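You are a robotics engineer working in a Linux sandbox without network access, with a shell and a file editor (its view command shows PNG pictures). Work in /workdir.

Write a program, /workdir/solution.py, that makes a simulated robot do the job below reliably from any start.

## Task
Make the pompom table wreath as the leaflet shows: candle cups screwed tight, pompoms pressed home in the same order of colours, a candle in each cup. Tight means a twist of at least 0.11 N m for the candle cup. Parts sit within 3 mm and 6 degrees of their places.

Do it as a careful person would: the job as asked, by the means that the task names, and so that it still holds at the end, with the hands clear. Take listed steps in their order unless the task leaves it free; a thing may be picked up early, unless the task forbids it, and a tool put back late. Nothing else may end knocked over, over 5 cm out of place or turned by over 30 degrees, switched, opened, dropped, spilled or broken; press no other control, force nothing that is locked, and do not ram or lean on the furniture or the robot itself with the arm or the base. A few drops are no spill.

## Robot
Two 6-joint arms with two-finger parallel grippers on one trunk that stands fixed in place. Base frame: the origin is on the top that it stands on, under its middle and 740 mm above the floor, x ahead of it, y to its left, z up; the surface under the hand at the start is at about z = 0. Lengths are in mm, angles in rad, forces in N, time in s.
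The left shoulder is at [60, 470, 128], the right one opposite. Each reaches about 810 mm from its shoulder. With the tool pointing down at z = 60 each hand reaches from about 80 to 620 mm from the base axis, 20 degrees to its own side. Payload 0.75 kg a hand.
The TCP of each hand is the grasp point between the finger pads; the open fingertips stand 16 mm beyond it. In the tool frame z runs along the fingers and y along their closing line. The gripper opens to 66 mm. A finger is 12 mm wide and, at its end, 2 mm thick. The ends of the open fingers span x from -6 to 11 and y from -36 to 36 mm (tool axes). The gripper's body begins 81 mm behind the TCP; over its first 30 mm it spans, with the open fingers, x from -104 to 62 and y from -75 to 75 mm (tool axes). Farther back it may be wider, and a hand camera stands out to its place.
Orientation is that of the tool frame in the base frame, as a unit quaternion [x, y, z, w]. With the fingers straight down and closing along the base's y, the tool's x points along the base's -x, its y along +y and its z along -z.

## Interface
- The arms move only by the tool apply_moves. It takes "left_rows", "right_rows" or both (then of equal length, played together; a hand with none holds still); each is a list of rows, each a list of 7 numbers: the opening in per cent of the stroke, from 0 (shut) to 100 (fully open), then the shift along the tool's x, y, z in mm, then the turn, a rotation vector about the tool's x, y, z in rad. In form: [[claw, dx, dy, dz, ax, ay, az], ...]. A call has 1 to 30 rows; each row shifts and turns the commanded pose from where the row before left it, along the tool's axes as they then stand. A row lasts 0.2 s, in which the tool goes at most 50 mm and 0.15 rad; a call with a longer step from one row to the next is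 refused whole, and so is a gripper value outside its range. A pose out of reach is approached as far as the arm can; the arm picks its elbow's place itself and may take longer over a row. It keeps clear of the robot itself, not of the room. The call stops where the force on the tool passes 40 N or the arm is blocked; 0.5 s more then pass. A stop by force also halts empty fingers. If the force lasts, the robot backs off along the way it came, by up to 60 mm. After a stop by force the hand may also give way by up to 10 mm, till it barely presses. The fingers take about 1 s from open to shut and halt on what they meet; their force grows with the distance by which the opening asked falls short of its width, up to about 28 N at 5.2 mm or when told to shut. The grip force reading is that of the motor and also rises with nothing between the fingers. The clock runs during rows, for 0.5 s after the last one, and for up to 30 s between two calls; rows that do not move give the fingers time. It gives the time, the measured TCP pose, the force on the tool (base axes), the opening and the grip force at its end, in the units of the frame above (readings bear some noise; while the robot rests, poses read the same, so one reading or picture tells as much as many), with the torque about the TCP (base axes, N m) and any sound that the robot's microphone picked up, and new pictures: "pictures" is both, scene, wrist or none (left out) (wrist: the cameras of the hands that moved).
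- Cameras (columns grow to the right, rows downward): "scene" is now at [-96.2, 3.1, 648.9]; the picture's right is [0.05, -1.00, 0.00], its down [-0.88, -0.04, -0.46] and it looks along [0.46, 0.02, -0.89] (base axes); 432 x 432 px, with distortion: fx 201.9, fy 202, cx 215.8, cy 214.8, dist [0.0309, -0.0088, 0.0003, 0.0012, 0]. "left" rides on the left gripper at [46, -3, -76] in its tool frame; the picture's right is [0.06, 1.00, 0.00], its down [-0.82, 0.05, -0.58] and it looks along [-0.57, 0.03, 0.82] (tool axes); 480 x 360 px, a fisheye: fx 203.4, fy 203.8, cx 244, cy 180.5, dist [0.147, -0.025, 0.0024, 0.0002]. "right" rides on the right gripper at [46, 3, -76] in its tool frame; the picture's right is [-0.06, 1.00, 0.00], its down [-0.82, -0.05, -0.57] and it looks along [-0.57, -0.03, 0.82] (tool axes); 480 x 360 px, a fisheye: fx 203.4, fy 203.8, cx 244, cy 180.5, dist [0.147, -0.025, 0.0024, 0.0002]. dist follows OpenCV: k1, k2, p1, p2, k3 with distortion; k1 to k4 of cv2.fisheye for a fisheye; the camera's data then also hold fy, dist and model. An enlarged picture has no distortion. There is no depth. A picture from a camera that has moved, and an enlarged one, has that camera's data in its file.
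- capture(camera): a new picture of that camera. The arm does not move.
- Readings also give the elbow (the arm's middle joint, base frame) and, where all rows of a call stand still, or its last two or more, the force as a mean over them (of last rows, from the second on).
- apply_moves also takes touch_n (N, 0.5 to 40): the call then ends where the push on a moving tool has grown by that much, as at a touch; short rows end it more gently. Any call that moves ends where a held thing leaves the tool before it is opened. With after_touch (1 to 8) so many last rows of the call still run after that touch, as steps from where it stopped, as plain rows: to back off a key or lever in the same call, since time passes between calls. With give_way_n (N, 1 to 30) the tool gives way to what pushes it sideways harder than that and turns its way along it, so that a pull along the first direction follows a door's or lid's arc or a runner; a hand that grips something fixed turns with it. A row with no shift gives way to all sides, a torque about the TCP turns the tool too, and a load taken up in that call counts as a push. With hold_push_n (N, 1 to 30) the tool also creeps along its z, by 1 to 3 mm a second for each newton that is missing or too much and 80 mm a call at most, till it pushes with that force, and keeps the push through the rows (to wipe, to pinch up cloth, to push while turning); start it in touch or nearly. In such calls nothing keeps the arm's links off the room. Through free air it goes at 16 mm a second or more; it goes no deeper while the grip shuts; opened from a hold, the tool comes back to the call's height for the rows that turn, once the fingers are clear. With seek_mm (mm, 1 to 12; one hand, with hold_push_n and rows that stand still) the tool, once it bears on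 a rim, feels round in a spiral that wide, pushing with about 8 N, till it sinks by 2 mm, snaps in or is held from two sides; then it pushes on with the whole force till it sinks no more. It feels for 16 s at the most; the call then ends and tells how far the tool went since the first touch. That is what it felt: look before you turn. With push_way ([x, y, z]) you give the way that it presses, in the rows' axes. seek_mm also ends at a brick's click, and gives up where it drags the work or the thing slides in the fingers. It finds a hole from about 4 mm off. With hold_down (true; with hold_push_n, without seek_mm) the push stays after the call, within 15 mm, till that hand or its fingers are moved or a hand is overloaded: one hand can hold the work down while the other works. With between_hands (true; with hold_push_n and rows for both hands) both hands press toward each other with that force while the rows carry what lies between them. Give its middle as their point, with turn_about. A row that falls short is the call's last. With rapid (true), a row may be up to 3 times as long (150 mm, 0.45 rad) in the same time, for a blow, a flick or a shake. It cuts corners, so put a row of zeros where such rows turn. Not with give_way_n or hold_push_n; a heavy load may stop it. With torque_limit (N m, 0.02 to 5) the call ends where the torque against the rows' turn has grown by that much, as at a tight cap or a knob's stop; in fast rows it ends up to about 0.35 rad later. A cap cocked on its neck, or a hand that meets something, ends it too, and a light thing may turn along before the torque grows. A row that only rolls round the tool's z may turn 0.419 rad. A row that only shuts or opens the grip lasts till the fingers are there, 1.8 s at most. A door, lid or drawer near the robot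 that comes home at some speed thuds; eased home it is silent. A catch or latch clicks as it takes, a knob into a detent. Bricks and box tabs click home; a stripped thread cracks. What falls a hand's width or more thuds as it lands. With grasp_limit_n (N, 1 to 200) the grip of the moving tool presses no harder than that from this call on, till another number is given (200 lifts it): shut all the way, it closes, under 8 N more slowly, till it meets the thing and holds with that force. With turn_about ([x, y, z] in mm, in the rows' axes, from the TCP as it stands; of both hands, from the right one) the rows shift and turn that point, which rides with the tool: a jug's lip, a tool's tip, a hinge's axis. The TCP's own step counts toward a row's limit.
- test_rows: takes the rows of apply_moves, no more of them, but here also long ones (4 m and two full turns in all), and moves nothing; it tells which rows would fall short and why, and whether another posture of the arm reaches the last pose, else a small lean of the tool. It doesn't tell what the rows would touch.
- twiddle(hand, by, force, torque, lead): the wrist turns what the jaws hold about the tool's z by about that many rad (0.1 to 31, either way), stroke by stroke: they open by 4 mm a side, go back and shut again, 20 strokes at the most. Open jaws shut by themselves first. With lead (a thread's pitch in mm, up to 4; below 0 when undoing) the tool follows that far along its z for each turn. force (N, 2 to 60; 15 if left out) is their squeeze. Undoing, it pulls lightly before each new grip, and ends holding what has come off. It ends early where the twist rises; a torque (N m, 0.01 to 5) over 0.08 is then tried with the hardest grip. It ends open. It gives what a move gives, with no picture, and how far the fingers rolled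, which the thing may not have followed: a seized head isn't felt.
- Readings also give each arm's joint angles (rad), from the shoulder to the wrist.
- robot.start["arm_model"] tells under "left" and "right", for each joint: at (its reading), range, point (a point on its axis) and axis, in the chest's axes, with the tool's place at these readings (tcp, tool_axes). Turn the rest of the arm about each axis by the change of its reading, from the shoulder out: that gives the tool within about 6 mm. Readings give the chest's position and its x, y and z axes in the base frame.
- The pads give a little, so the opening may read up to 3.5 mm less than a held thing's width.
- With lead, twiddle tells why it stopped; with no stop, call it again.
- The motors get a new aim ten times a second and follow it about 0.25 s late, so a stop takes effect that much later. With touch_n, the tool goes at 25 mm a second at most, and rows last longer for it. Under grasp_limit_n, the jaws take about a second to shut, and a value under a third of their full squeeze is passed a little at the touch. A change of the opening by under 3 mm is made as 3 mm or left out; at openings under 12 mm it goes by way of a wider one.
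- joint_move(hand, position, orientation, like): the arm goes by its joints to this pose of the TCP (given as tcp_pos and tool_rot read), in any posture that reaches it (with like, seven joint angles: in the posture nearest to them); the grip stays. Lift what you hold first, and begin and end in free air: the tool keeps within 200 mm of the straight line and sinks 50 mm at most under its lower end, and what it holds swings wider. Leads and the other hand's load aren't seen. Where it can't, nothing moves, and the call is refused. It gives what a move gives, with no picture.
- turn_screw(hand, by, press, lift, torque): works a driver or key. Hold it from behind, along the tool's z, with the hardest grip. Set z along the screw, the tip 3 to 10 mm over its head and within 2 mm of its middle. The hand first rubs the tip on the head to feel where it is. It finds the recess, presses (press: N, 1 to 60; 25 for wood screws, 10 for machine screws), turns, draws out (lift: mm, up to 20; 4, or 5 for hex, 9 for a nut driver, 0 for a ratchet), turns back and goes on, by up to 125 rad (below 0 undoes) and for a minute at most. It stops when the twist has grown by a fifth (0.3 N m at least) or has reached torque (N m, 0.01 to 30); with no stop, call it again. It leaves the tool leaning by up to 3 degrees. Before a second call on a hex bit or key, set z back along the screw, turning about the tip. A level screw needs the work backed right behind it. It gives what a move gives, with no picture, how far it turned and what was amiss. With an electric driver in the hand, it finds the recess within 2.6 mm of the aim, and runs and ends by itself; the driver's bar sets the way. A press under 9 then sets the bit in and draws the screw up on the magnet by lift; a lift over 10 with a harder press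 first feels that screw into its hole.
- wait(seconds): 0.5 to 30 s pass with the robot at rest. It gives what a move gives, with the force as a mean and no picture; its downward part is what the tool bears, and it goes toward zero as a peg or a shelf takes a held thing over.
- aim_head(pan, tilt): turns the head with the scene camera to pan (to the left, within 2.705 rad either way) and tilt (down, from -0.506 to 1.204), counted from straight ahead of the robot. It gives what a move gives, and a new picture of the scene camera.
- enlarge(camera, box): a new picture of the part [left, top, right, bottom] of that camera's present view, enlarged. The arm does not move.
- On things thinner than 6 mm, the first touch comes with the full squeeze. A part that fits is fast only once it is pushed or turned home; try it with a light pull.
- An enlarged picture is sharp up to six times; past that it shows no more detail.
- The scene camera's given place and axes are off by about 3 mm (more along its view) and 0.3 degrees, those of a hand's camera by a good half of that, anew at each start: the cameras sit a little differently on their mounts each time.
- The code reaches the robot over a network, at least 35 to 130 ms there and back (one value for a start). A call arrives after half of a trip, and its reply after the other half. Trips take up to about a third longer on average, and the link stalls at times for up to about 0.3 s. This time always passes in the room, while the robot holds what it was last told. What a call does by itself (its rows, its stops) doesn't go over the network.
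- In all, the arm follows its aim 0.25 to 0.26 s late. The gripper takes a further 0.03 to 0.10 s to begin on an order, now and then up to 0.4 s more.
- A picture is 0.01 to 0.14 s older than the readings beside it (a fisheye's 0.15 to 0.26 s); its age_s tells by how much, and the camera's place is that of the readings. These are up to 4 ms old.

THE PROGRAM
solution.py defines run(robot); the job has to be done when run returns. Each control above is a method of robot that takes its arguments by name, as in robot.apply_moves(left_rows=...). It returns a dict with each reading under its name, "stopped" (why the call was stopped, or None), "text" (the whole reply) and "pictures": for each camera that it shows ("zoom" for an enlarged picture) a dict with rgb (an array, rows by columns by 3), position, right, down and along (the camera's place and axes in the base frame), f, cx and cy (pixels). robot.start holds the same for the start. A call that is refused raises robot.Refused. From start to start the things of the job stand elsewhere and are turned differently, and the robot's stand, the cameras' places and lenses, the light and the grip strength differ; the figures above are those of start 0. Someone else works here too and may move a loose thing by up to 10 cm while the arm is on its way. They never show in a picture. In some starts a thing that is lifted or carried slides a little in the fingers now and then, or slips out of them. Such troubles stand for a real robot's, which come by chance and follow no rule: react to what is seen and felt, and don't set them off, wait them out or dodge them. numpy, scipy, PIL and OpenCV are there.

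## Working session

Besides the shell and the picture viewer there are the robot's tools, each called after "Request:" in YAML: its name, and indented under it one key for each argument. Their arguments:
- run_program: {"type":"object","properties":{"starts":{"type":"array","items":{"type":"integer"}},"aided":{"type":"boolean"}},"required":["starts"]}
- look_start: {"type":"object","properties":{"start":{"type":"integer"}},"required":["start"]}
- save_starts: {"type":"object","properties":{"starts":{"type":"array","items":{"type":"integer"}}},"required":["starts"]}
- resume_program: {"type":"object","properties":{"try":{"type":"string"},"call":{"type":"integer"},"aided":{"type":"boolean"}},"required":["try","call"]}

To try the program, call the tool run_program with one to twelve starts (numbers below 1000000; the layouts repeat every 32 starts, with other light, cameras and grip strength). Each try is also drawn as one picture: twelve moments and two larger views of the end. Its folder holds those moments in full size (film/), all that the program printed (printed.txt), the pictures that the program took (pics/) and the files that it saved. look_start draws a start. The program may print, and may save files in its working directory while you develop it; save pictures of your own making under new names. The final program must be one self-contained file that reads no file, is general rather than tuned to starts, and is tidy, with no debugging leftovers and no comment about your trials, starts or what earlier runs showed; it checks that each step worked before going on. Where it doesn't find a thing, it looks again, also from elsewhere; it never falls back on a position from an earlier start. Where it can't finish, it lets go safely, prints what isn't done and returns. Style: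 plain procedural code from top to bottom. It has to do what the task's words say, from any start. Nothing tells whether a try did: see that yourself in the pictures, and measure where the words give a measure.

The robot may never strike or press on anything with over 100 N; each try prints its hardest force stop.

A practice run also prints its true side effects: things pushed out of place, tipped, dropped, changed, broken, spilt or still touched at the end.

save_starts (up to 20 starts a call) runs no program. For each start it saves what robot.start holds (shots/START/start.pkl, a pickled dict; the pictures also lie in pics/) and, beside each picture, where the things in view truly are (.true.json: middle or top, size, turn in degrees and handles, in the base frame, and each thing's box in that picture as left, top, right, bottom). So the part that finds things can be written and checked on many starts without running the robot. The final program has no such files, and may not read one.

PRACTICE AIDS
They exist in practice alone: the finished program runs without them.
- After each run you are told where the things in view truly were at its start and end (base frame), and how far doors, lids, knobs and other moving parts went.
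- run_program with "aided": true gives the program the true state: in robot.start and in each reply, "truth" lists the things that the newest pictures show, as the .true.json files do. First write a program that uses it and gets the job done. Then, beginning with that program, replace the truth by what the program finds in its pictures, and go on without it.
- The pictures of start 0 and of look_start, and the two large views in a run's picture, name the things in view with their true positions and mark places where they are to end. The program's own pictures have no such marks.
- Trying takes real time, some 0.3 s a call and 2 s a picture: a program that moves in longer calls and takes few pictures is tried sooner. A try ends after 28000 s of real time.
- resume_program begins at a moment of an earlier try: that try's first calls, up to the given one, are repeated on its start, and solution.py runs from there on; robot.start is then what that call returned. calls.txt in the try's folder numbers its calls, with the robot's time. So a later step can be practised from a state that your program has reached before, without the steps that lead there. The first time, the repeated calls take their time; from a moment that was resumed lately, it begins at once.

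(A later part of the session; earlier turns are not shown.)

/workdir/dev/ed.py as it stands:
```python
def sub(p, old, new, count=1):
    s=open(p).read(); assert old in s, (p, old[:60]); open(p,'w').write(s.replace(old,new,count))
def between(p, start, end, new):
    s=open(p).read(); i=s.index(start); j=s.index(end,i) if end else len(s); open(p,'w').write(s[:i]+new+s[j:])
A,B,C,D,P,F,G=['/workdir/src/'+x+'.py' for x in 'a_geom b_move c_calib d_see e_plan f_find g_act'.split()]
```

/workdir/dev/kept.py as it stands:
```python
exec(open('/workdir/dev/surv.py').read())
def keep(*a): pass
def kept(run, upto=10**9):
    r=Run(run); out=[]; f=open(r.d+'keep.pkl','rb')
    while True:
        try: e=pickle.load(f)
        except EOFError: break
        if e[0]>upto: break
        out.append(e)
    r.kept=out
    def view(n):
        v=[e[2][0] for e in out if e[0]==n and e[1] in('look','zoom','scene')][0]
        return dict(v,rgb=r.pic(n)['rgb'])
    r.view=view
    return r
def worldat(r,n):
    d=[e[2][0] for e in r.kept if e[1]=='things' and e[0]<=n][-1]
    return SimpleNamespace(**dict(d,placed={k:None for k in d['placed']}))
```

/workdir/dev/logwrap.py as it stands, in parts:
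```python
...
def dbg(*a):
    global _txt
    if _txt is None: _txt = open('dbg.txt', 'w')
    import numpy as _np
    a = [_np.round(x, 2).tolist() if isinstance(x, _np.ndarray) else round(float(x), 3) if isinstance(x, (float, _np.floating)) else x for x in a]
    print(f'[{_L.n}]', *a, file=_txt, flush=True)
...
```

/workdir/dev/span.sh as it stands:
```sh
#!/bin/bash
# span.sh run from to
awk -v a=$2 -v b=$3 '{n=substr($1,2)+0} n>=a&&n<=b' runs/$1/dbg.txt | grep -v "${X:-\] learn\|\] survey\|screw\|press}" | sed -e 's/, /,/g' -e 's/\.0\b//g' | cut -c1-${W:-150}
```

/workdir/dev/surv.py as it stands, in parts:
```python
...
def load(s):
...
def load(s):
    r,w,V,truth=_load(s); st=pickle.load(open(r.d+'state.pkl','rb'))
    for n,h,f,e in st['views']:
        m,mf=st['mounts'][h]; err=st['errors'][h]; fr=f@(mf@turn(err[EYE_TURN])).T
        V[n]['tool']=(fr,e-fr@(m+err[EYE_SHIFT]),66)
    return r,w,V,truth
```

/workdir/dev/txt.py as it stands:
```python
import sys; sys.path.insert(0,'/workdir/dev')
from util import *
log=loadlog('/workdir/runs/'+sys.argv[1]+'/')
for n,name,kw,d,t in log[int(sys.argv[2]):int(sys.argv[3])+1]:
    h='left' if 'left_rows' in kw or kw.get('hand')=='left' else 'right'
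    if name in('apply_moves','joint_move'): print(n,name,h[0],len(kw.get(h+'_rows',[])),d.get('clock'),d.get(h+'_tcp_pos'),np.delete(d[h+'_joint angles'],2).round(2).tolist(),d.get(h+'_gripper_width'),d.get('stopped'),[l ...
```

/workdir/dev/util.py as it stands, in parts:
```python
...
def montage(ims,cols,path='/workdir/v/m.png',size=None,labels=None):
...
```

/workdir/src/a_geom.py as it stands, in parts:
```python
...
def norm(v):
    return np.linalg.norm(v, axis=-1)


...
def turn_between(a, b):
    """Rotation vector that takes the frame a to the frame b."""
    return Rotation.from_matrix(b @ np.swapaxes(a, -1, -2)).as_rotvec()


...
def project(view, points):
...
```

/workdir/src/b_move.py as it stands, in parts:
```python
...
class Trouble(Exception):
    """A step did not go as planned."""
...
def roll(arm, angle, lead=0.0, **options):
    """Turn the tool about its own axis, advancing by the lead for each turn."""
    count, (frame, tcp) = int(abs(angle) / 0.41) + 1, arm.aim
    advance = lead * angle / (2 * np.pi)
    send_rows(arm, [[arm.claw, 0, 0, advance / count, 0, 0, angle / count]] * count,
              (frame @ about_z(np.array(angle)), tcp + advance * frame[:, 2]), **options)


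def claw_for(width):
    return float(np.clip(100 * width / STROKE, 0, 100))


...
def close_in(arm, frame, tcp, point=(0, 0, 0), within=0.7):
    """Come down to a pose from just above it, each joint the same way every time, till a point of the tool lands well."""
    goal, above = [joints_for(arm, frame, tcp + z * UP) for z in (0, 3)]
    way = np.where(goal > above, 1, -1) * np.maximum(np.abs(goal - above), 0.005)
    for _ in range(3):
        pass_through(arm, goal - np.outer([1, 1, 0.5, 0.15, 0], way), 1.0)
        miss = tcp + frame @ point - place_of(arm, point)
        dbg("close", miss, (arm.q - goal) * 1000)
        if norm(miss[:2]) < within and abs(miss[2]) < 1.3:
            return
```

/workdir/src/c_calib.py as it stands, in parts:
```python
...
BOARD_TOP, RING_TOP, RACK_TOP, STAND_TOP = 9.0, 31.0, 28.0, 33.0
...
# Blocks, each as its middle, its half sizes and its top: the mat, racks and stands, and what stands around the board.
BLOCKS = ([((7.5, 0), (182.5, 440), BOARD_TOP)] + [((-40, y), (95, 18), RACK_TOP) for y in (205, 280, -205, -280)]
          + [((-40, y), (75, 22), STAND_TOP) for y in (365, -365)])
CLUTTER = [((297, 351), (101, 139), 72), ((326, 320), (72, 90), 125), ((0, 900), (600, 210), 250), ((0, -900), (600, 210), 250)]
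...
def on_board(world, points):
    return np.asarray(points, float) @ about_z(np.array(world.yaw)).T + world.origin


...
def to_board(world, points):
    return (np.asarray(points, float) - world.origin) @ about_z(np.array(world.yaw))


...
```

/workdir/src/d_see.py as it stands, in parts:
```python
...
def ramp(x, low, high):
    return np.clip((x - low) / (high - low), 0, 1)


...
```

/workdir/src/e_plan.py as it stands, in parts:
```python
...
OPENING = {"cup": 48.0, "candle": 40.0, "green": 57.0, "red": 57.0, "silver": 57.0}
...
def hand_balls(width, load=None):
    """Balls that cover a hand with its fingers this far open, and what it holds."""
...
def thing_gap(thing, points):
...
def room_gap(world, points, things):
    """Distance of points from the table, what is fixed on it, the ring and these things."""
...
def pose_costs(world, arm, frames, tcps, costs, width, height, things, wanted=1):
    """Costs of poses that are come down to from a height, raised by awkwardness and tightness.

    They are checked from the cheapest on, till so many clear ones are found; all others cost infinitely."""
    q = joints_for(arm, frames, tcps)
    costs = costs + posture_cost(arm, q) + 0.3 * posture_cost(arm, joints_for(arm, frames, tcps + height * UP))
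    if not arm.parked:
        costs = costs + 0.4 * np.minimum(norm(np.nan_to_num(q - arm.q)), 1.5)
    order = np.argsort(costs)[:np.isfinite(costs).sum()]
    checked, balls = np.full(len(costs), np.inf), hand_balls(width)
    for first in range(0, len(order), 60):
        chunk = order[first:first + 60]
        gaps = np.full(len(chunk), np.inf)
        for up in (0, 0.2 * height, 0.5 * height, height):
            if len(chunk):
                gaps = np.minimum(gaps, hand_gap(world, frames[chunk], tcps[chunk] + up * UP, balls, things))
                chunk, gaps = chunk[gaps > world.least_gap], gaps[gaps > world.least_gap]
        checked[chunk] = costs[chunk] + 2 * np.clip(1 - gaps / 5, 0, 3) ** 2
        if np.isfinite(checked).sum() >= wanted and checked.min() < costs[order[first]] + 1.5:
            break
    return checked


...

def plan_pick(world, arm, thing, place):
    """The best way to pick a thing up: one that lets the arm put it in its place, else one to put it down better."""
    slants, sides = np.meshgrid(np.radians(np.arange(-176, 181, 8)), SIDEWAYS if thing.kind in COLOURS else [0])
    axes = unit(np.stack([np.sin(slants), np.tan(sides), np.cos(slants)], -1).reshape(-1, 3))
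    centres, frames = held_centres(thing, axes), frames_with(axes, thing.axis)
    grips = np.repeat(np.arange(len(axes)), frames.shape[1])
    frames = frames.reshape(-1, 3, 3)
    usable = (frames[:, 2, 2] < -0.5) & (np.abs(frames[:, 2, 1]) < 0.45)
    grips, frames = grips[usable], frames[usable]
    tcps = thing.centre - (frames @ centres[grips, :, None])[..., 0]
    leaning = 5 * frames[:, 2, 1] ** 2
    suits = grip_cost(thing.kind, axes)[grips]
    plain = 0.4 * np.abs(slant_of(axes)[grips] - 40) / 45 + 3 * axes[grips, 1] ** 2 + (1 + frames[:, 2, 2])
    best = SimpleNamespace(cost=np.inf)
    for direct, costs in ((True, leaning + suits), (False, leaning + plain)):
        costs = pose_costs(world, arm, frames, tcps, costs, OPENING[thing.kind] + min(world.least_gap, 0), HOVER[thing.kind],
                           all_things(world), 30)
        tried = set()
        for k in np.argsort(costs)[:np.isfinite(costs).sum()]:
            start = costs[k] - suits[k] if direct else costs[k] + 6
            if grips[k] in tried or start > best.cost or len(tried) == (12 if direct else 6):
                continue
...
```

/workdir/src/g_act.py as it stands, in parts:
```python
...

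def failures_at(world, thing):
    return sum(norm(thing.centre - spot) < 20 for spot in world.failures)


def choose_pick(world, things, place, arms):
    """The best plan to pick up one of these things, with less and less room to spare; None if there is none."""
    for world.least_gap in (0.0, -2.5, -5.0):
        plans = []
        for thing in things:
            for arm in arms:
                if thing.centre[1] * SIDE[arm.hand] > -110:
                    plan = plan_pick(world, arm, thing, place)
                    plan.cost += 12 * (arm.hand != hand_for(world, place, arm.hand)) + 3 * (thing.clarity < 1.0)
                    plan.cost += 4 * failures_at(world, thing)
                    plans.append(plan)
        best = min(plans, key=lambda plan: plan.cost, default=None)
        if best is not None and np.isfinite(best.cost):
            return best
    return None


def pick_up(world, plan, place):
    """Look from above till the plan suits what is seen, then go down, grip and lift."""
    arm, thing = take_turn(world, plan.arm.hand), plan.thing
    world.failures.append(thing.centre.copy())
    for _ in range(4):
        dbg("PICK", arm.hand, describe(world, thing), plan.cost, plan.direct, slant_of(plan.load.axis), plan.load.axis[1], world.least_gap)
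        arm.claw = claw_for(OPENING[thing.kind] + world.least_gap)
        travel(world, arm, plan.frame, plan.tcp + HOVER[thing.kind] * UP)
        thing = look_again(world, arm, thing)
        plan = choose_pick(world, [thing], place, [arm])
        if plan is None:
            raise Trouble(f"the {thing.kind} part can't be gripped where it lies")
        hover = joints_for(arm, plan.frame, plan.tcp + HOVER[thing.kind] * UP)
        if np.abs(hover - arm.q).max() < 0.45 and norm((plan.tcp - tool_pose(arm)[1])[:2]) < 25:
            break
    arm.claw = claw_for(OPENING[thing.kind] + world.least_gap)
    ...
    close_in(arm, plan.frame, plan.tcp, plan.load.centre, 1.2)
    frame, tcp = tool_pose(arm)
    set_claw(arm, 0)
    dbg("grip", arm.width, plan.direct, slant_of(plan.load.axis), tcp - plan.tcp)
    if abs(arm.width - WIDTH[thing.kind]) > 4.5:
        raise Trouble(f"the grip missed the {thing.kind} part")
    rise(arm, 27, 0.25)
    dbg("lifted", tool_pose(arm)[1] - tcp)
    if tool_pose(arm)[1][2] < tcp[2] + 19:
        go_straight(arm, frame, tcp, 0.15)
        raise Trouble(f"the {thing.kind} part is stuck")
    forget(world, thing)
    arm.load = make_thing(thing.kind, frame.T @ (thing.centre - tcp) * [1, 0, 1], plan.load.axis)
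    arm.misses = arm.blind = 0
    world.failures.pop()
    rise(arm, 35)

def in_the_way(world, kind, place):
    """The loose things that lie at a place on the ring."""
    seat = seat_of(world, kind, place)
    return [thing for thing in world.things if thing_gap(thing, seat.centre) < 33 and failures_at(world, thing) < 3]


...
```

View /workdir/v/m.png

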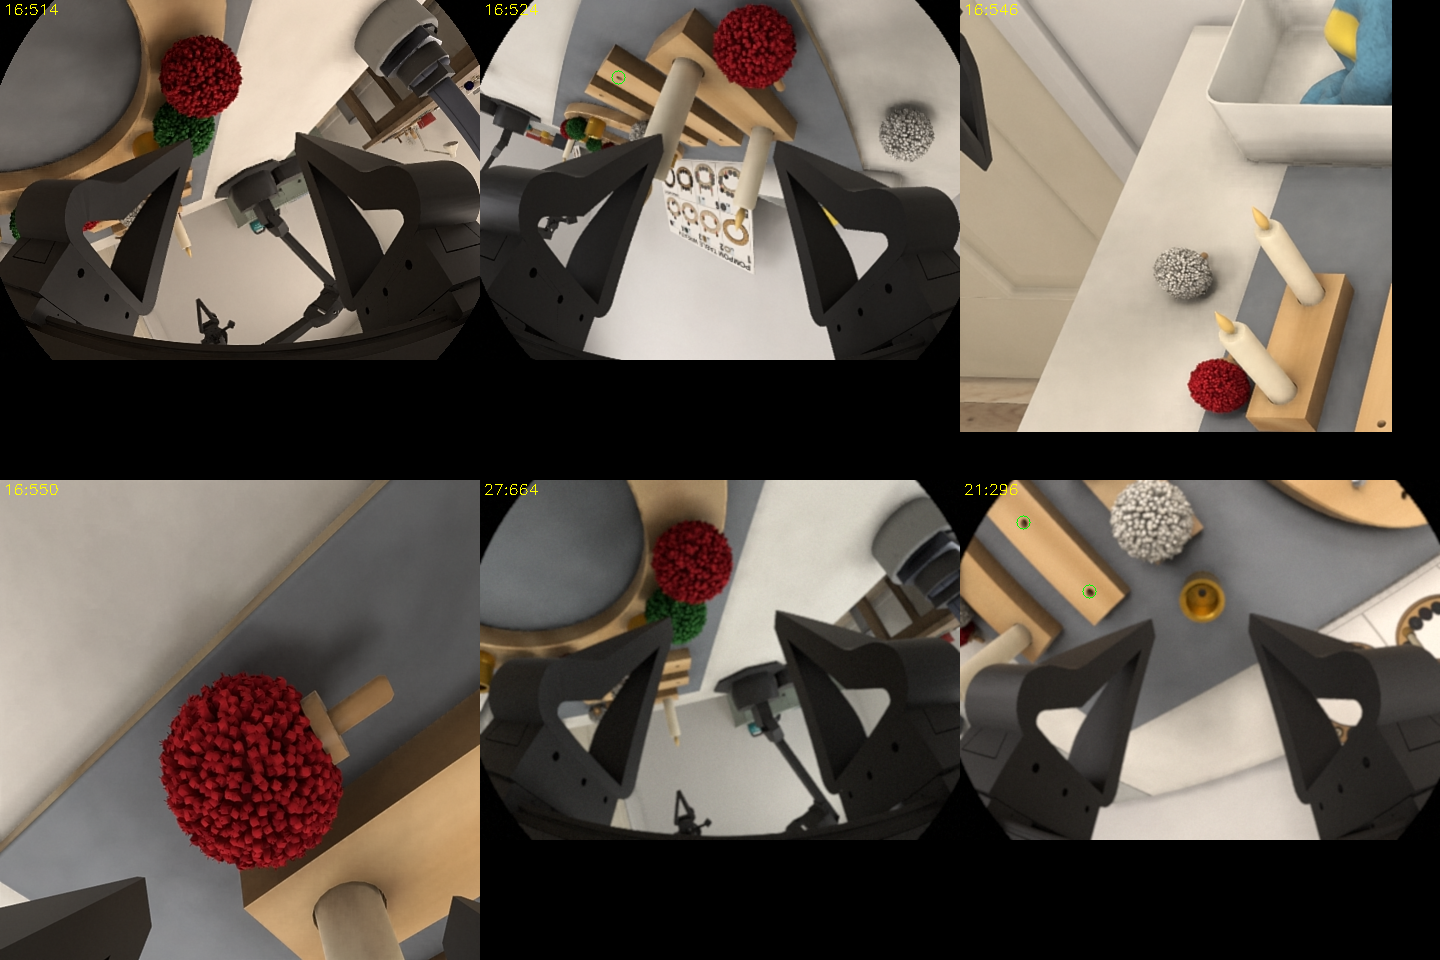

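```bash
cd /workdir; cat > dev/hit.py <<'E'
exec(open('/workdir/dev/kept.py').read())
import sys
r=kept(sys.argv[1])
for n in map(int,sys.argv[2:]):
    w=worldat(r,n); d=r.by[n][3]; hand='left' if 'left' in d['stopped'] else 'right'
    e=[e for e in r.kept if e[1]=='look' and e[0]<=n][-1]; fr,tcp,_=e[2][0]['tool']; d0=r.by[e[0]][3]
    R=lambda d:Rotation.from_quat(d[hand+'_tool_rot']).as_matrix()
    f=R(d)@R(d0).T@fr; t=tcp+np.array(d[hand+'_tcp_pos'])-d0[hand+'_tcp_pos']
    B=hand_balls(d[hand+'_gripper_width']); P=t+B[:,:3]@f.T
    print(n,'tcp',to_board(w,t).round(),'z',f[:,2].round(2),'x',f[:,0].round(2),'F',d[hand+'_force'],'T',d[hand+'_ft_torque'])
    g=room_gap(w,P,[])-B[:,3]; print('   fixed',g.min().round(1),B[g.argmin()].round(),to_board(w,P[g.argmin()]).round())
    for th in w.things:
        g=thing_gap(th,P)-B[:,3]
        if g.min()<25: print('   ',th.kind,to_board(w,th.centre).round(),g.min().round(1),B[g.argmin()].round(),'tip in tool',(f.T@(th.centre-75*th.axis-t)).round() if th.kind=='candle' else '')
E
python dev/hit.py 017_start16 558 585 615 641 | cut -c1-170; python dev/hit.py 017_start27 680| cut -c1-170; python dev/txt.py 017_start16 556 559 | cut -c1-120;  grep "\] survey" runs/017_start21/dbg.txt | head -1 | grep -o "^\[[0-9]*\] survey \[[^]]*\]\|gre([^)]*)"; grep "\] PICK\|TROUBLE" runs/017_start21/dbg.txt | head -4 | cut -c1-100; python - <<'E'
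import pickle
f=open('runs/017_start21/log.pkl','rb')
while True:
    n,name,kw,d,t=pickle.load(f)
    if n>80: break
    if d.get('truth') and n in (0,6,10,15,21,30,40,55,60,66,78): print(n,name,d.get('clock'),[[round(c) for c in x['centre']] for x in d['truth'] if 'pom' in x['name'] and x['centre'][2]<40])
    if 'heard' in d.get('text',''): print(n,[l for l in d['text'].splitlines() if 'heard' in l])
E
```

```text
556 apply_moves l 6 882.2 [300.4, 443.1, 38.8] [-0.22, -0.18, 2.53, 0.56, 0.82, 1.89] 57.4 None ['stops so far: 1, the h
557 apply_moves l 5 883.9 [300.7, 443.4, 38.5] [-0.22, -0.18, 2.53, 0.57, 0.81, 1.87] 58.1 None ['stops so far: 1, the h
558 apply_moves l 5 886.0 [300.2, 443.1, 39.0] [-0.22, -0.18, 2.53, 0.56, 0.81, 1.89] 57.2 stopped in row 5 (left hand):
559 apply_moves l 10 888.6 [301.7, 440.0, 131.4] [-0.21, -0.4, 2.36, 0.46, 1.14, 2.1] 57.2 None ['stops so far: 2, the h
[20] survey [0, 0, 0, 0, 0]
gre(-115.1,-280.5,49.7 c2.0)
gre(-39.8,-205.5,49.6 c2.0)
gre(-114.7,205.8,49.7 c2.0)
gre(-166.4,270.7,30.5 T94/-95 c1.8)
[52] PICK left cup(120.2,204.9,24.0 c2.5) 0.0 True 0.0 0.0 0.0
[55] TROUBLE the cup part isn't where it was seen
[78] PICK left cup(102.2,353.1,24.0 c2.5) 0.0 True 0.0 0.0 0.0
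[131] PICK left cup(153.9,264.7,24.0 c2.5) 1.495 True 0.0 0.0 0.0
0 start 0.0 [[217, 282, 30], [409, -403, 30], [459, 434, 30]]
6 enlarge None [[217, 282, 30], [409, -403, 30], [459, 434, 30]]
10 enlarge None [[217, 282, 30], [409, -403, 30], [459, 434, 30]]
15 enlarge None [[217, 282, 30], [409, -403, 30], [459, 434, 30]]
21 apply_moves 13.0 [[217, 282, 30], [409, -403, 30], [459, 434, 30]]
30 apply_moves 27.4 [[217, 282, 30], [409, -403, 30], [459, 434, 30]]
40 apply_moves 43.6 [[217, 282, 30], [409, -403, 30], [459, 434, 30]]
55 capture None [[52, 277, 22], [411, -441, 21], [448, 432, 31]]
56 ['heard: thud']
60 enlarge None [[-389, 687, -722], [319, -439, 18], [448, 432, 31]]
66 enlarge None [[-397, 699, -722], [319, -439, 18], [448, 432, 31]]
78 enlarge None [[-410, 709, -722], [319, -439, 18], [448, 432, 31]]Traceback (most recent call last):
  File "/workdir/dev/hit.py", line 8, in <module>
    f=R(d)@R(d0).T@fr; t=tcp+np.array(d[hand+'_tcp_pos'])-d0[hand+'_tcp_pos']
           ~^^^^
  File "/workdir/dev/hit.py", line 7, in <lambda>
    R=lambda d:Rotation.from_quat(d[hand+'_tool_rot']).as_matrix()
                                  ~^^^^^^^^^^^^^^^^^^
KeyError: 'left_tool_rot'
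Traceback (most recent call last):
  File "/workdir/dev/hit.py", line 8, in <module>
    f=R(d)@R(d0).T@fr; t=tcp+np.array(d[hand+'_tcp_pos'])-d0[hand+'_tcp_pos']
           ~^^^^
  File "/workdir/dev/hit.py", line 7, in <lambda>
    R=lambda d:Rotation.from_quat(d[hand+'_tool_rot']).as_matrix()
                                  ~^^^^^^^^^^^^^^^^^^
KeyError: 'left_tool_rot'
```

```bash
cd /workdir; sed -i 's/d0=r.by\[e\[0\]\]\[3\]/d0=r.by[e[0]-1][3]/' dev/hit.py; python dev/hit.py 017_start16 558 585 615 641 | cut -c1-170; python dev/hit.py 017_start27 680| cut -c1-170; python - <<'E'
import pickle
f=open('runs/017_start21/log.pkl','rb'); last=None
while True:
    n,name,kw,d,t=pickle.load(f)
    if n>58: break
    ck=d.get('clock') or ck if n else 0
    if name in('capture','start') or n==20:
        print(n,ck,kw.get('camera'),[([round(c) for c in x['centre']],x['tilt'],x['yaw']) for x in d.get('truth',[]) if 'pom' in x['name'] and x['centre'][2]<40])
    if n>44 and 'left_tcp_pos' in d: print('    ',n,d['clock'],d['left_tcp_pos'])
E
```

```text
558 tcp [-86. 424.  37.] z [ 0.1  -0.34 -0.94] x [ 0.77 -0.57  0.29] F [-1.7, 1.4, 5.5] T [-0.2, 0.07, -0.05]
   fixed 2.7 [ 8. 31. 15.  1.] [-98. 391.  32.]
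    candle [-90. 365.  62.] 6.5 [ 30.  57. -53.   4.] tip in tool [ 60.  66. -74.]
    red [-85. 418.  30.] 4.6 [ 2. 29.  0.  2.] tip in tool 
585 tcp [-86. 424.  37.] z [ 0.1  -0.36 -0.93] x [ 0.76 -0.58  0.31] F [-1.4, 2.0, 5.9] T [-0.15, 0.08, -0.06]
   fixed 2.8 [ 8. 31. 15.  1.] [-99. 391.  33.]
    candle [-90. 365.  62.] 8.2 [ 27.  54. -41.   3.] tip in tool [ 62.  66. -72.]
    red [-85. 418.  30.] 5.0 [-5. 29.  8.  1.] tip in tool 
615 tcp [-86. 422.  38.] z [ 0.1  -0.35 -0.93] x [ 0.77 -0.57  0.29] F [-1.1, 1.0, 5.2] T [-0.17, 0.11, -0.1]
   fixed 1.3 [ 8. 31. 15.  1.] [-98. 389.  33.]
    candle [-90. 365.  62.] 5.6 [ 30.  57. -53.   4.] tip in tool [ 59.  66. -73.]
    red [-85. 418.  30.] 5.8 [-5. 29.  8.  1.] tip in tool 
641 tcp [-86. 423.  38.] z [ 0.09 -0.35 -0.93] x [ 0.77 -0.57  0.29] F [0.1, 1.5, 5.8] T [-0.14, 0.09, -0.04]
   fixed 1.8 [ 8. 31. 15.  1.] [-98. 390.  33.]
    candle [-90. 365.  62.] 5.8 [ 30.  57. -53.   4.] tip in tool [ 59.  66. -74.]
    red [-84. 418.  30.] 5.3 [-5. 29.  8.  1.] tip in tool 
680 tcp [185. 258.  72.] z [ 0.6   0.08 -0.8 ] x [-0.63  0.67 -0.4 ] F [-0.1, -0.1, -0.7] T [0.0, 0.0, -0.01]
   fixed -8.8 [ 8. 26. 15.  1.] [202. 284.  68.]
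    red [169. 265.  30.] 1.8 [  8. -26.  15.   1.] tip in tool 
0 0 None [([217, 282, 30], 90, -152.0), ([409, -403, 30], 90, 141.0), ([459, 434, 30], 90, -140.0)]
5 5.3 scene [([217, 282, 30], 90, -152.0), ([409, -403, 30], 90, 141.0), ([459, 434, 30], 90, -140.0)]
20 5.3 scene [([217, 282, 30], 90, -152.0), ([409, -403, 30], 90, 141.0), ([459, 434, 30], 90, -140.0)]
23 14.1 right [([217, 282, 30], 90, -152.0), ([409, -403, 30], 90, 141.0), ([459, 434, 30], 90, -140.0)]
26 18.9 right [([217, 282, 30], 90, -152.0), ([409, -403, 30], 90, 141.0), ([459, 434, 30], 90, -140.0)]
29 23.5 right [([217, 282, 30], 90, -152.0), ([409, -403, 30], 90, 141.0), ([459, 434, 30], 90, -140.0)]
32 28.5 right [([217, 282, 30], 90, -152.0), ([409, -403, 30], 90, 141.0), ([459, 434, 30], 90, -140.0)]
35 32.2 right [([217, 282, 30], 90, -152.0), ([409, -403, 30], 90, 141.0), ([459, 434, 30], 90, -140.0)]
39 39.7 left [([217, 282, 30], 90, -152.0), ([409, -403, 30], 90, 141.0), ([459, 434, 30], 90, -140.0)]
42 44.7 left [([217, 282, 30], 90, -152.0), ([409, -403, 30], 90, 141.0), ([459, 434, 30], 90, -140.0)]
45 49.1 left [([217, 282, 30], 90, -152.0), ([409, -403, 30], 90, 141.0), ([459, 434, 30], 90, -140.0)]
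     46 53.1 [372.0, 129.7, 147.8]
     47 54.1 [372.2, 129.6, 147.9]
48 54.1 left [([217, 282, 30], 90, -152.0), ([409, -403, 30], 90, 141.0), ([459, 434, 30], 90, -140.0)]
     49 56.9 [361.8, 240.2, 199.5]
     50 57.9 [361.8, 240.2, 200.2]
51 57.9 left [([217, 282, 30], 90, -152.0), ([409, -403, 30], 90, 141.0), ([459, 434, 30], 90, -140.0)]
     52 60.9 [330.9, 520.1, 250.6]
     53 64.6 [505.1, 227.5, 92.7]
     54 65.6 [505.2, 225.9, 92.9]
55 65.6 left [([52, 277, 22], 91, -175.0), ([411, -441, 21], 66, -83.0), ([448, 432, 31], 90, -170.0)]
     56 68.5 [505.0, 224.9, 178.2]
     57 71.3 [329.8, 518.7, 250.9]
```

```bash
cd /workdir; cat > dev/t12.py <<'E'
exec(open('/workdir/dev/kept.py').read())
ims=[]
for run,n in (('017_start16',981),('017_start11',914),('017_start16',524),('017_start16',546)):
    r=kept(run); v=r.view(n); w=worldat(r,n); k=3; im=cv2.resize(v['rgb'],None,fx=k,fy=k,interpolation=cv2.INTER_CUBIC)
    for (x,y),h,top in BLOCKS[1:]:
        c=np.array([[x-h[0],y-h[1],top],[x+h[0],y-h[1],top],[x+h[0],y+h[1],top],[x-h[0],y+h[1],top]],float)
        e=on_board(w,np.linspace(c,np.roll(c,-1,0),20,axis=1).reshape(-1,3))
        if y>0: cv2.polylines(im,[np.round((project(v,e)+0.5)*k*8-4).astype(np.int32)],True,(0,255,255),1,cv2.LINE_AA,3)
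    ims.append(im[:540,360:1080] if n!=546 else im[756:1296,576:1296])
montage(ims,2)
E
python dev/t12.py
```

```text
(no output)
```

View /workdir/v/m.png

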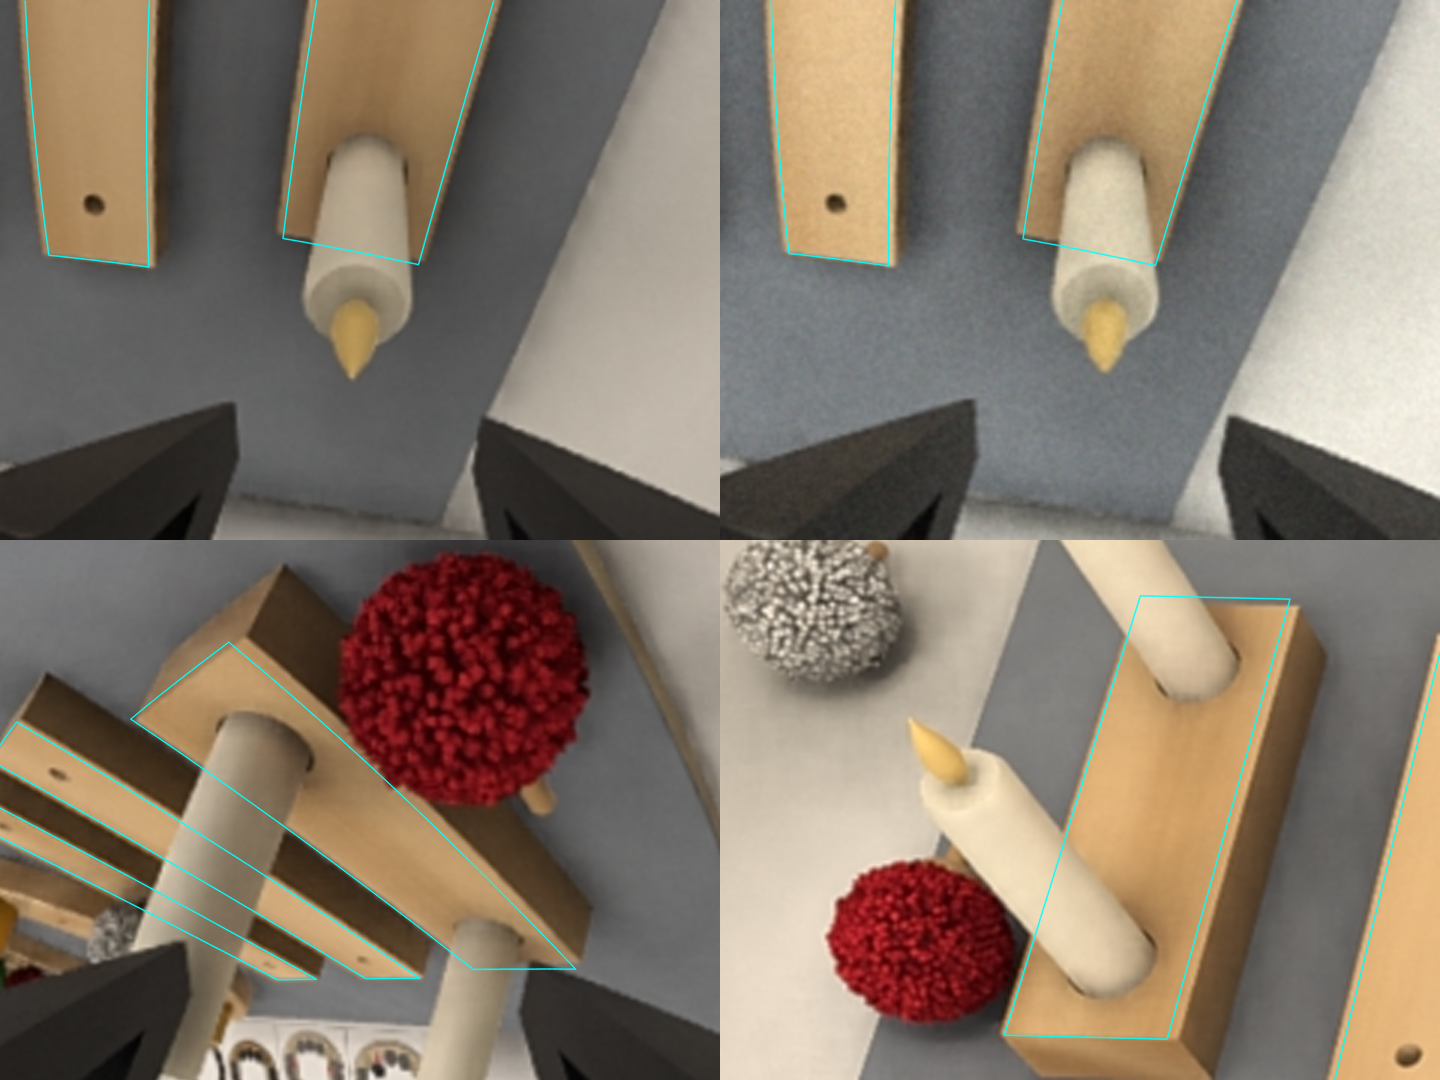

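```bash
cd /workdir; python - <<'E'
import glob,re,numpy as np
Z=[[],[],[]]
for d in sorted(glob.glob('runs/017_*')):
    k=0;pn=-5
    for l in open(d+'/dbg.txt'):
        if '] close' in l:
            n=int(l[1:l.index(']')]); k=k+1 if n==pn+1 else 0; pn=n
            m=eval(re.findall(r'\[[-\d., e]+,[-\d., e]+\]',l)[0]); Z[min(k,2)].append(m[2])
            if m[2]<-3.5: print(d[9:],n,k,m,end=' | ')
print()
for z in Z: print(len(z),np.percentile(z,[0.2,1,5,50,95,99]).round(1))
E
grep -h "\] way" runs/017*/dbg.txt | wc -l; grep -n "stuck" runs/017*/dbg.txt | cut -c1-100; grep -h "\] lifted" runs/017*/dbg.txt | awk -F, '{print int($3)}' | sort -n | uniq -c | tr '\n' ' '
```

```text
start11 71 2 [0.76, -0.64, -5.47] | start11 268 0 [-1.23, -0.37, -3.53] | start12 255 2 [-0.2, 0.22, -4.86] | start12 269 2 [-0.87, -2.48, -3.73] | start13 85 1 [-0.91, 1.56, -6.22] | start13 86 2 [-1.96, 1.46, -4.61] | start13 735 2 [-0.78, 0.76, -3.79] | start16 531 0 [-0.07, 0.1, -4.79] | start16 557 0 [-1.57, -0.16, -4.7] | start16 583 0 [-2.13, 0.03, -4.76] | start16 584 1 [-2.05, -0.3, -4.82] | start16 613 0 [-1.89, 1.03, -5.56] | start16 614 1 [-2.14, 0.86, -5.49] | start16 640 0 [-1.56, 0.4, -5.43] | start16 666 0 [-1.96, 0.13, -4.94] | start16 667 1 [-1.85, 0.11, -5.12] | start16 693 0 [-1.56, -0.89, -4.05] | start16 694 1 [-1.61, -0.91, -4.13] | start16 720 0 [-0.05, -0.69, -4.28] | start16 721 1 [-0.13, -0.79, -4.24] | start16 747 0 [0.66, 0.18, -4.92] | start17 80 0 [-0.15, 0.94, -3.91] | start17 270 0 [-2.1, -1.25, -4.75] | start17 452 2 [-0.12, -0.79, -3.73] | start17 648 2 [-0.56, 0.61, -3.57] | start18 523 0 [-1.18, 0.66, -4.1] | start19 78 0 [-1.27, -0.15, -3.81] | start19 120 1 [-0.43, -0.57, -3.57] | start19 377 2 [-0.37, -0.31, -7.47] | start19 406 1 [-1.22, -2.1, -3.51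] | start19 414 1 [1.39, -1.55, -4.96] | start21 104 0 [0.63, -0.02, -4.28] | start21 357 0 [-0.17, -1.03, -3.78] | start27 677 0 [-12.34, 7.62, -35.53] | start27 678 1 [-12.21, 7.84, -34.84] | start27 679 2 [-12.19, 8.12, -34.53] | start5 79 0 [-1.19, 1.78, -5.61] | 
904 [-5.6 -4.7 -2.4  0.2  2.1  3.1]
600 [-6.1 -4.2 -2.4 -0.   2.2  3.9]
359 [-15.2  -4.7  -2.5  -0.1   2.4   4.2]
30
runs/017_start21/dbg.txt:636:[1370] TROUBLE the silver part is stuck
runs/017_start27/dbg.txt:157:[244] TROUBLE the cup part is stuck
      1 10       1 17       3 19       3 20      11 21      11 22      13 23      14 24      30 25      69 26      79 27      51 28      14 29       3 30 
```

```bash
cd /workdir; W=130 dev/span.sh 017_start21 1360 1408 | grep -v "learn\|close\|ring match" | head -16; W=130 dev/span.sh 017_start27 232 360 | grep -v "learn\|close\|ring match" | head -40
```

```text
[1362] refine 0.877 sil(-75.4,-414.6,30.3 T91/-171 c1.8) 
[1368] grip 39.7 False 104 [2.39,-1.51,2.66]
[1369] lifted [-8.85,3.79,10.85]
[1370] TROUBLE the silver part is stuck
[1394] PICK right sil(-78.2,-408,36.4 T57/-141 c1.7) 10.33 True 48 0.389 0
[1398] refine 0.983 sil(-74.2,-411.9,30.4 T91/-171 c1.7) 
[1403] grip 39.1 False 96 [-0.17,-0.76,0.66]
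[1404] lifted [-2.31,0.25,23.73]
[1405] REST 1.131 sil(-257.2,-270.7,22 T68/-106 c0)
[1405] way -20.446
[1406] way -20.446
[234] refine 0.999 cup(219.8,-253.9,15.4 T90/-173 c1.9) TRUE(219,-254,16 T91/180)
[234] PICK right cup(219.8,-253.9,15.4 T90/-173 c1.9) 20.399 False -112 0 0
[238] refine 1 cup(219.5,-254.3,15.4 T90/-173 c1.7) TRUE(219,-254,16 T91/180)
[242] grip 30 False -112 [-0.53,0.72,0.95]
[243] lifted [-0.84,-3.94,17.25]
[244] TROUBLE the cup part is stuck
[259] PICK right cup(212.9,-253.9,15.4 T90/87 c1.2) 13.572 False -40 0 -2.5
[263] refine 1 cup(220.1,-255.1,15.4 T90/-175 c2) TRUE(220,-257,16 T91/153)
[263] PICK right cup(220.1,-255.1,15.4 T90/-175 c2) 22.964 False 112 0 0
[267] refine 1 cup(221.1,-256.6,15.4 T90/-174 c2.1) TRUE(220,-257,16 T91/153)
[272] grip 30 False 128 [-0.36,-0.43,0.19]
[273] lifted [-3.15,-2.07,19.85]
[274] REST 6.033 cup(-261.3,-223.7,16.1 T90/-69 c0)
[279] PICK right cup(-261.3,-223.7,16.1 T90/-69 c1) 9.898 False 64 0 0
[283] refine 1 cup(-263.2,-225.4,15.4 T90/-70 c2) TRUE(-263,-225,16 T91/-77)
[287] grip 30.7 False 64 [-0.75,0.35,-0.83]
[288] lifted [0.04,-1.82,27.94]
[289] TROUBLE stopped in row 4 (right hand): the held thing left the tool; the commanded pose is now the measured one
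[307] PICK right cup(-267.8,-217,15 c1.6) 0.607 True 0 0 0
[311] refine 0.921 cup(-266.8,-218,15 T180/-55 c1.8) TRUE(-267,-218,16 T180/212)
[311] PICK right cup(-266.8,-218,15 T180/-55 c1.8) 24.393 False 136 0 0
[315] refine 1 cup(-267.1,-218.3,14.9 T180/167 c1.8) TRUE(-267,-218,16 T180/212)
[319] grip 28.9 False 136 [0.39,0.17,-0.74]
[320] lifted [0.69,-1.79,28.15]
[321] REST 10.136 cup(-261.3,-223.7,16.1 T90/-172 c0)
[326] PICK right cup(-261.3,-223.7,16.1 T90/-172 c1) 11.592 False 80 0 0
[330] refine 0.761 cup(-260.1,-216.6,15 c1.7) TRUE(-261,-216,16 T91/36)
[334] grip 30.3 True 0 [-0.76,0.88,-0.78]
[335] lifted [0.03,-2.58,26.98]
[338] load cup 0.813 [-0.43,-0,5.72] [7.77,0.97,-5.24]
[338]   axis 0.813 0 0 -17.207 0
[338] REST 11.208 cup(-261.3,-223.7,22.2 T45/-138 c0)
[343] PICK right cup(-261.3,-223.7,22.2 T45/-138 c1) 3.59 True 0 0 0
[347] refine 0.833 cup(-279.8,-239.6,15.4 T90/43 c1.5) TRUE(-279,-239,16 T91/242)
[347] PICK right cup(-279.8,-239.6,15.4 T90/43 c1.5) 8.926 False 48 0 0
[351] refine 1 cup(-278.8,-238.7,15.4 T90/43 c1.7) TRUE(-279,-239,16 T91/242)
[355] grip 30.7 False 56 [-0.21,-0.02,-0.65]
[356] lifted [-0.16,-2.73,26.42]
[357] REST 1.018 cup(-261.3,-223.7,15.7 c0)
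```

```bash
cd /workdir; python - <<'E'
import glob,re,numpy as np,pickle
Z=[]
for d in sorted(glob.glob('runs/017_*')):
    by={}; f=open(d+'/log.pkl','rb')
    while True:
        try: e=pickle.load(f)
        except EOFError: break
        by[e[0]]=e
    for l in open(d+'/dbg.txt'):
        if '] close' in l:
            n=int(l[1:l.index(']')]); hand=[k for k in by[n][2] if 'rows' in k][0][:-5]; F=by[n][3][hand+'_force']
            m=eval(re.findall(r'\[[-\d., e]+,[-\d., e]+\]',l)[0]); Z.append(F[2])
            if np.linalg.norm(F)>9: print(d[14:],n,round(m[2]),[round(x) for x in F],end=' | ')
print(); print(np.percentile(Z,[0.2,1,5,50,95,99]).round(1))
E
```

```text
0 277 3 [8, 8, -1] | 0 596 2 [7, 8, 0] | 0 597 1 [6, 7, 0] | 11 260 4 [7, 7, -1] | 11 262 1 [7, 8, -1] | 11 277 0 [-7, -6, 0] | 13 70 1 [9, -8, -1] | 13 71 0 [7, -8, -1] | 13 79 1 [-7, 7, -1] | 16 233 2 [6, 7, -1] | 16 234 -2 [6, 7, -1] | 16 235 3 [8, 8, -1] | 16 242 -2 [7, 8, 0] | 16 251 2 [7, 7, 0] | 16 531 -5 [-9, 7, 28] | 16 557 -5 [-8, 5, 25] | 16 583 -5 [-6, 4, 24] | 16 584 -5 [-10, 5, 34] | 16 613 -6 [-5, 4, 22] | 16 614 -5 [-8, 6, 37] | 16 640 -5 [-9, 6, 27] | 16 666 -5 [-9, 6, 29] | 16 667 -5 [-8, 7, 34] | 16 693 -4 [-8, 5, 23] | 16 694 -4 [-11, 8, 35] | 16 720 -4 [-9, 6, 26] | 16 721 -4 [-14, 11, 36] | 16 747 -5 [-11, 8, 30] | 18 224 0 [7, 7, 0] | 18 226 -1 [7, 7, -1] | 19 1061 -1 [3, 9, 0] | 21 1365 -3 [-7, -6, 19] | 21 1366 -3 [-9, -10, 30] | 21 1367 -3 [-11, -12, 36] | 21 1401 -2 [-3, -2, 13] | 21 1402 -1 [-4, -3, 16] | 27 380 -2 [7, 8, -2] | 27 387 0 [7, 8, 0] | 27 388 -2 [6, 7, 0] | 27 402 2 [6, 7, 0] | 27 677 -36 [-5, 0, 25] | 27 678 -35 [-3, -2, 30] | 27 679 -35 [-2, -1, 39] | 3 566 -2 [-4, 2, 15] | 3 567 -2 [-3, 5, 16] | 3 568 -2 [-4, 6, 20] | 
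[-2.1 -1.5 -0.4  1.1  2.3 20.7]
```

```bash
cd /workdir; python - <<'E'
exec(open('dev/ed.py').read())
sub(C,'((-40, y), (95, 18), RACK_TOP)','((-40, y), (95, 20), RACK_TOP)')
sub(C,'((-40, y), (75, 22), STAND_TOP)','((-40, y), (75, 25), STAND_TOP)')
sub(B,'''        if norm(miss[:2]) < within and abs(miss[2]) < 1.3:
            return
''','''        touches = arm.reply[arm.hand + "_force"][2] > 10
        if touches and miss[2] < -3.5:
            raise Trouble("the hand is blocked")
        if touches or norm(miss[:2]) < within and abs(miss[2]) < 1.3:
            return
''')
sub(P,'for up in (0, 0.2 * height, 0.5 * height, height):','for up in np.linspace(0, height, int(height / 14) + 1):')
between(G,'def failures_at(','def choose_pick(','')
sub(P,'''def plan_pick(''','''def failures_at(world, thing):
    """The tool frames with which picking up a thing that lay here has failed."""
    return [frame for spot, frame in world.failures if norm(thing.centre - spot) < 20]


def plan_pick(''')
sub(P,'''    leaning = 5 * frames[:, 2, 1] ** 2
''','''    leaning = 5 * frames[:, 2, 1] ** 2
    for failed in failures_at(world, thing):
        leaning += 2 + 6 * ramp(norm(turn_between(failed, frames)), 0.7, 0.2)
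''')
sub(G,'''                    plan.cost += 4 * failures_at(world, thing)
''','')
sub(G,'''    world.failures.append(thing.centre.copy())
''','''    world.failures.append((thing.centre.copy(), plan.frame))
''')
sub(G,'''    arm.claw = claw_for(OPENING[thing.kind] + world.least_gap)
    if np.abs(hover''','''    arm.claw, world.failures[-1] = claw_for(OPENING[thing.kind] + world.least_gap), (thing.centre.copy(), plan.frame)
    if np.abs(hover''')
sub(G,'and failures_at(world, thing) < 3]','and len(failures_at(world, thing)) < 3]')
sub(G,'tcp[2] + 19:','tcp[2] + 15:')
E
grep -n "def turn_between" -A6 src/a_geom.py; sed -n '/^def plan_pick/,/^def plan_way/p' src/e_plan.py
```

```text
35:def turn_between(a, b):
36-    """Rotation vector that takes the frame a to the frame b."""
37-    return Rotation.from_matrix(b @ np.swapaxes(a, -1, -2)).as_rotvec()
38-
39-
40-def angle_between(a, b):
41-    return np.arccos(np.clip((unit(a) * unit(b)).sum(-1), -1, 1))
def plan_pick(world, arm, thing, place):
    """The best way to pick a thing up: one that lets the arm put it in its place, else one to put it down better."""
    slants, sides = np.meshgrid(np.radians(np.arange(-176, 181, 8)), SIDEWAYS if thing.kind in COLOURS else [0])
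    axes = unit(np.stack([np.sin(slants), np.tan(sides), np.cos(slants)], -1).reshape(-1, 3))
    centres, frames = held_centres(thing, axes), frames_with(axes, thing.axis)
    grips = np.repeat(np.arange(len(axes)), frames.shape[1])
    frames = frames.reshape(-1, 3, 3)
    usable = (frames[:, 2, 2] < -0.5) & (np.abs(frames[:, 2, 1]) < 0.45)
    grips, frames = grips[usable], frames[usable]
    tcps = thing.centre - (frames @ centres[grips, :, None])[..., 0]
    leaning = 5 * frames[:, 2, 1] ** 2
    for failed in failures_at(world, thing):
        leaning += 2 + 6 * ramp(norm(turn_between(failed, frames)), 0.7, 0.2)
    suits = grip_cost(thing.kind, axes)[grips]
    plain = 0.4 * np.abs(slant_of(axes)[grips] - 40) / 45 + 3 * axes[grips, 1] ** 2 + (1 + frames[:, 2, 2])
    best = SimpleNamespace(cost=np.inf)
    for direct, costs in ((True, leaning + suits), (False, leaning + plain)):
        costs = pose_costs(world, arm, frames, tcps, costs, OPENING[thing.kind] + min(world.least_gap, 0), HOVER[thing.kind],
                           all_things(world), 30)
        tried = set()
        for k in np.argsort(costs)[:np.isfinite(costs).sum()]:
            start = costs[k] - suits[k] if direct else costs[k] + 6
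            if grips[k] in tried or start > best.cost or len(tried) == (12 if direct else 6):
                continue
            tried.add(grips[k])
            load = make_thing(thing.kind, centres[grips[k]], axes[grips[k]])
            cost = start + (plan_delivery if direct else plan_rest)(world, arm, load, place).cost
            if cost < best.cost:
                best = SimpleNamespace(cost=cost, arm=arm, thing=thing, frame=frames[k], tcp=tcps[k], load=load, direct=direct)
        if best.cost < 7:
            break
    return best


def plan_way(world, arm, goal):
```

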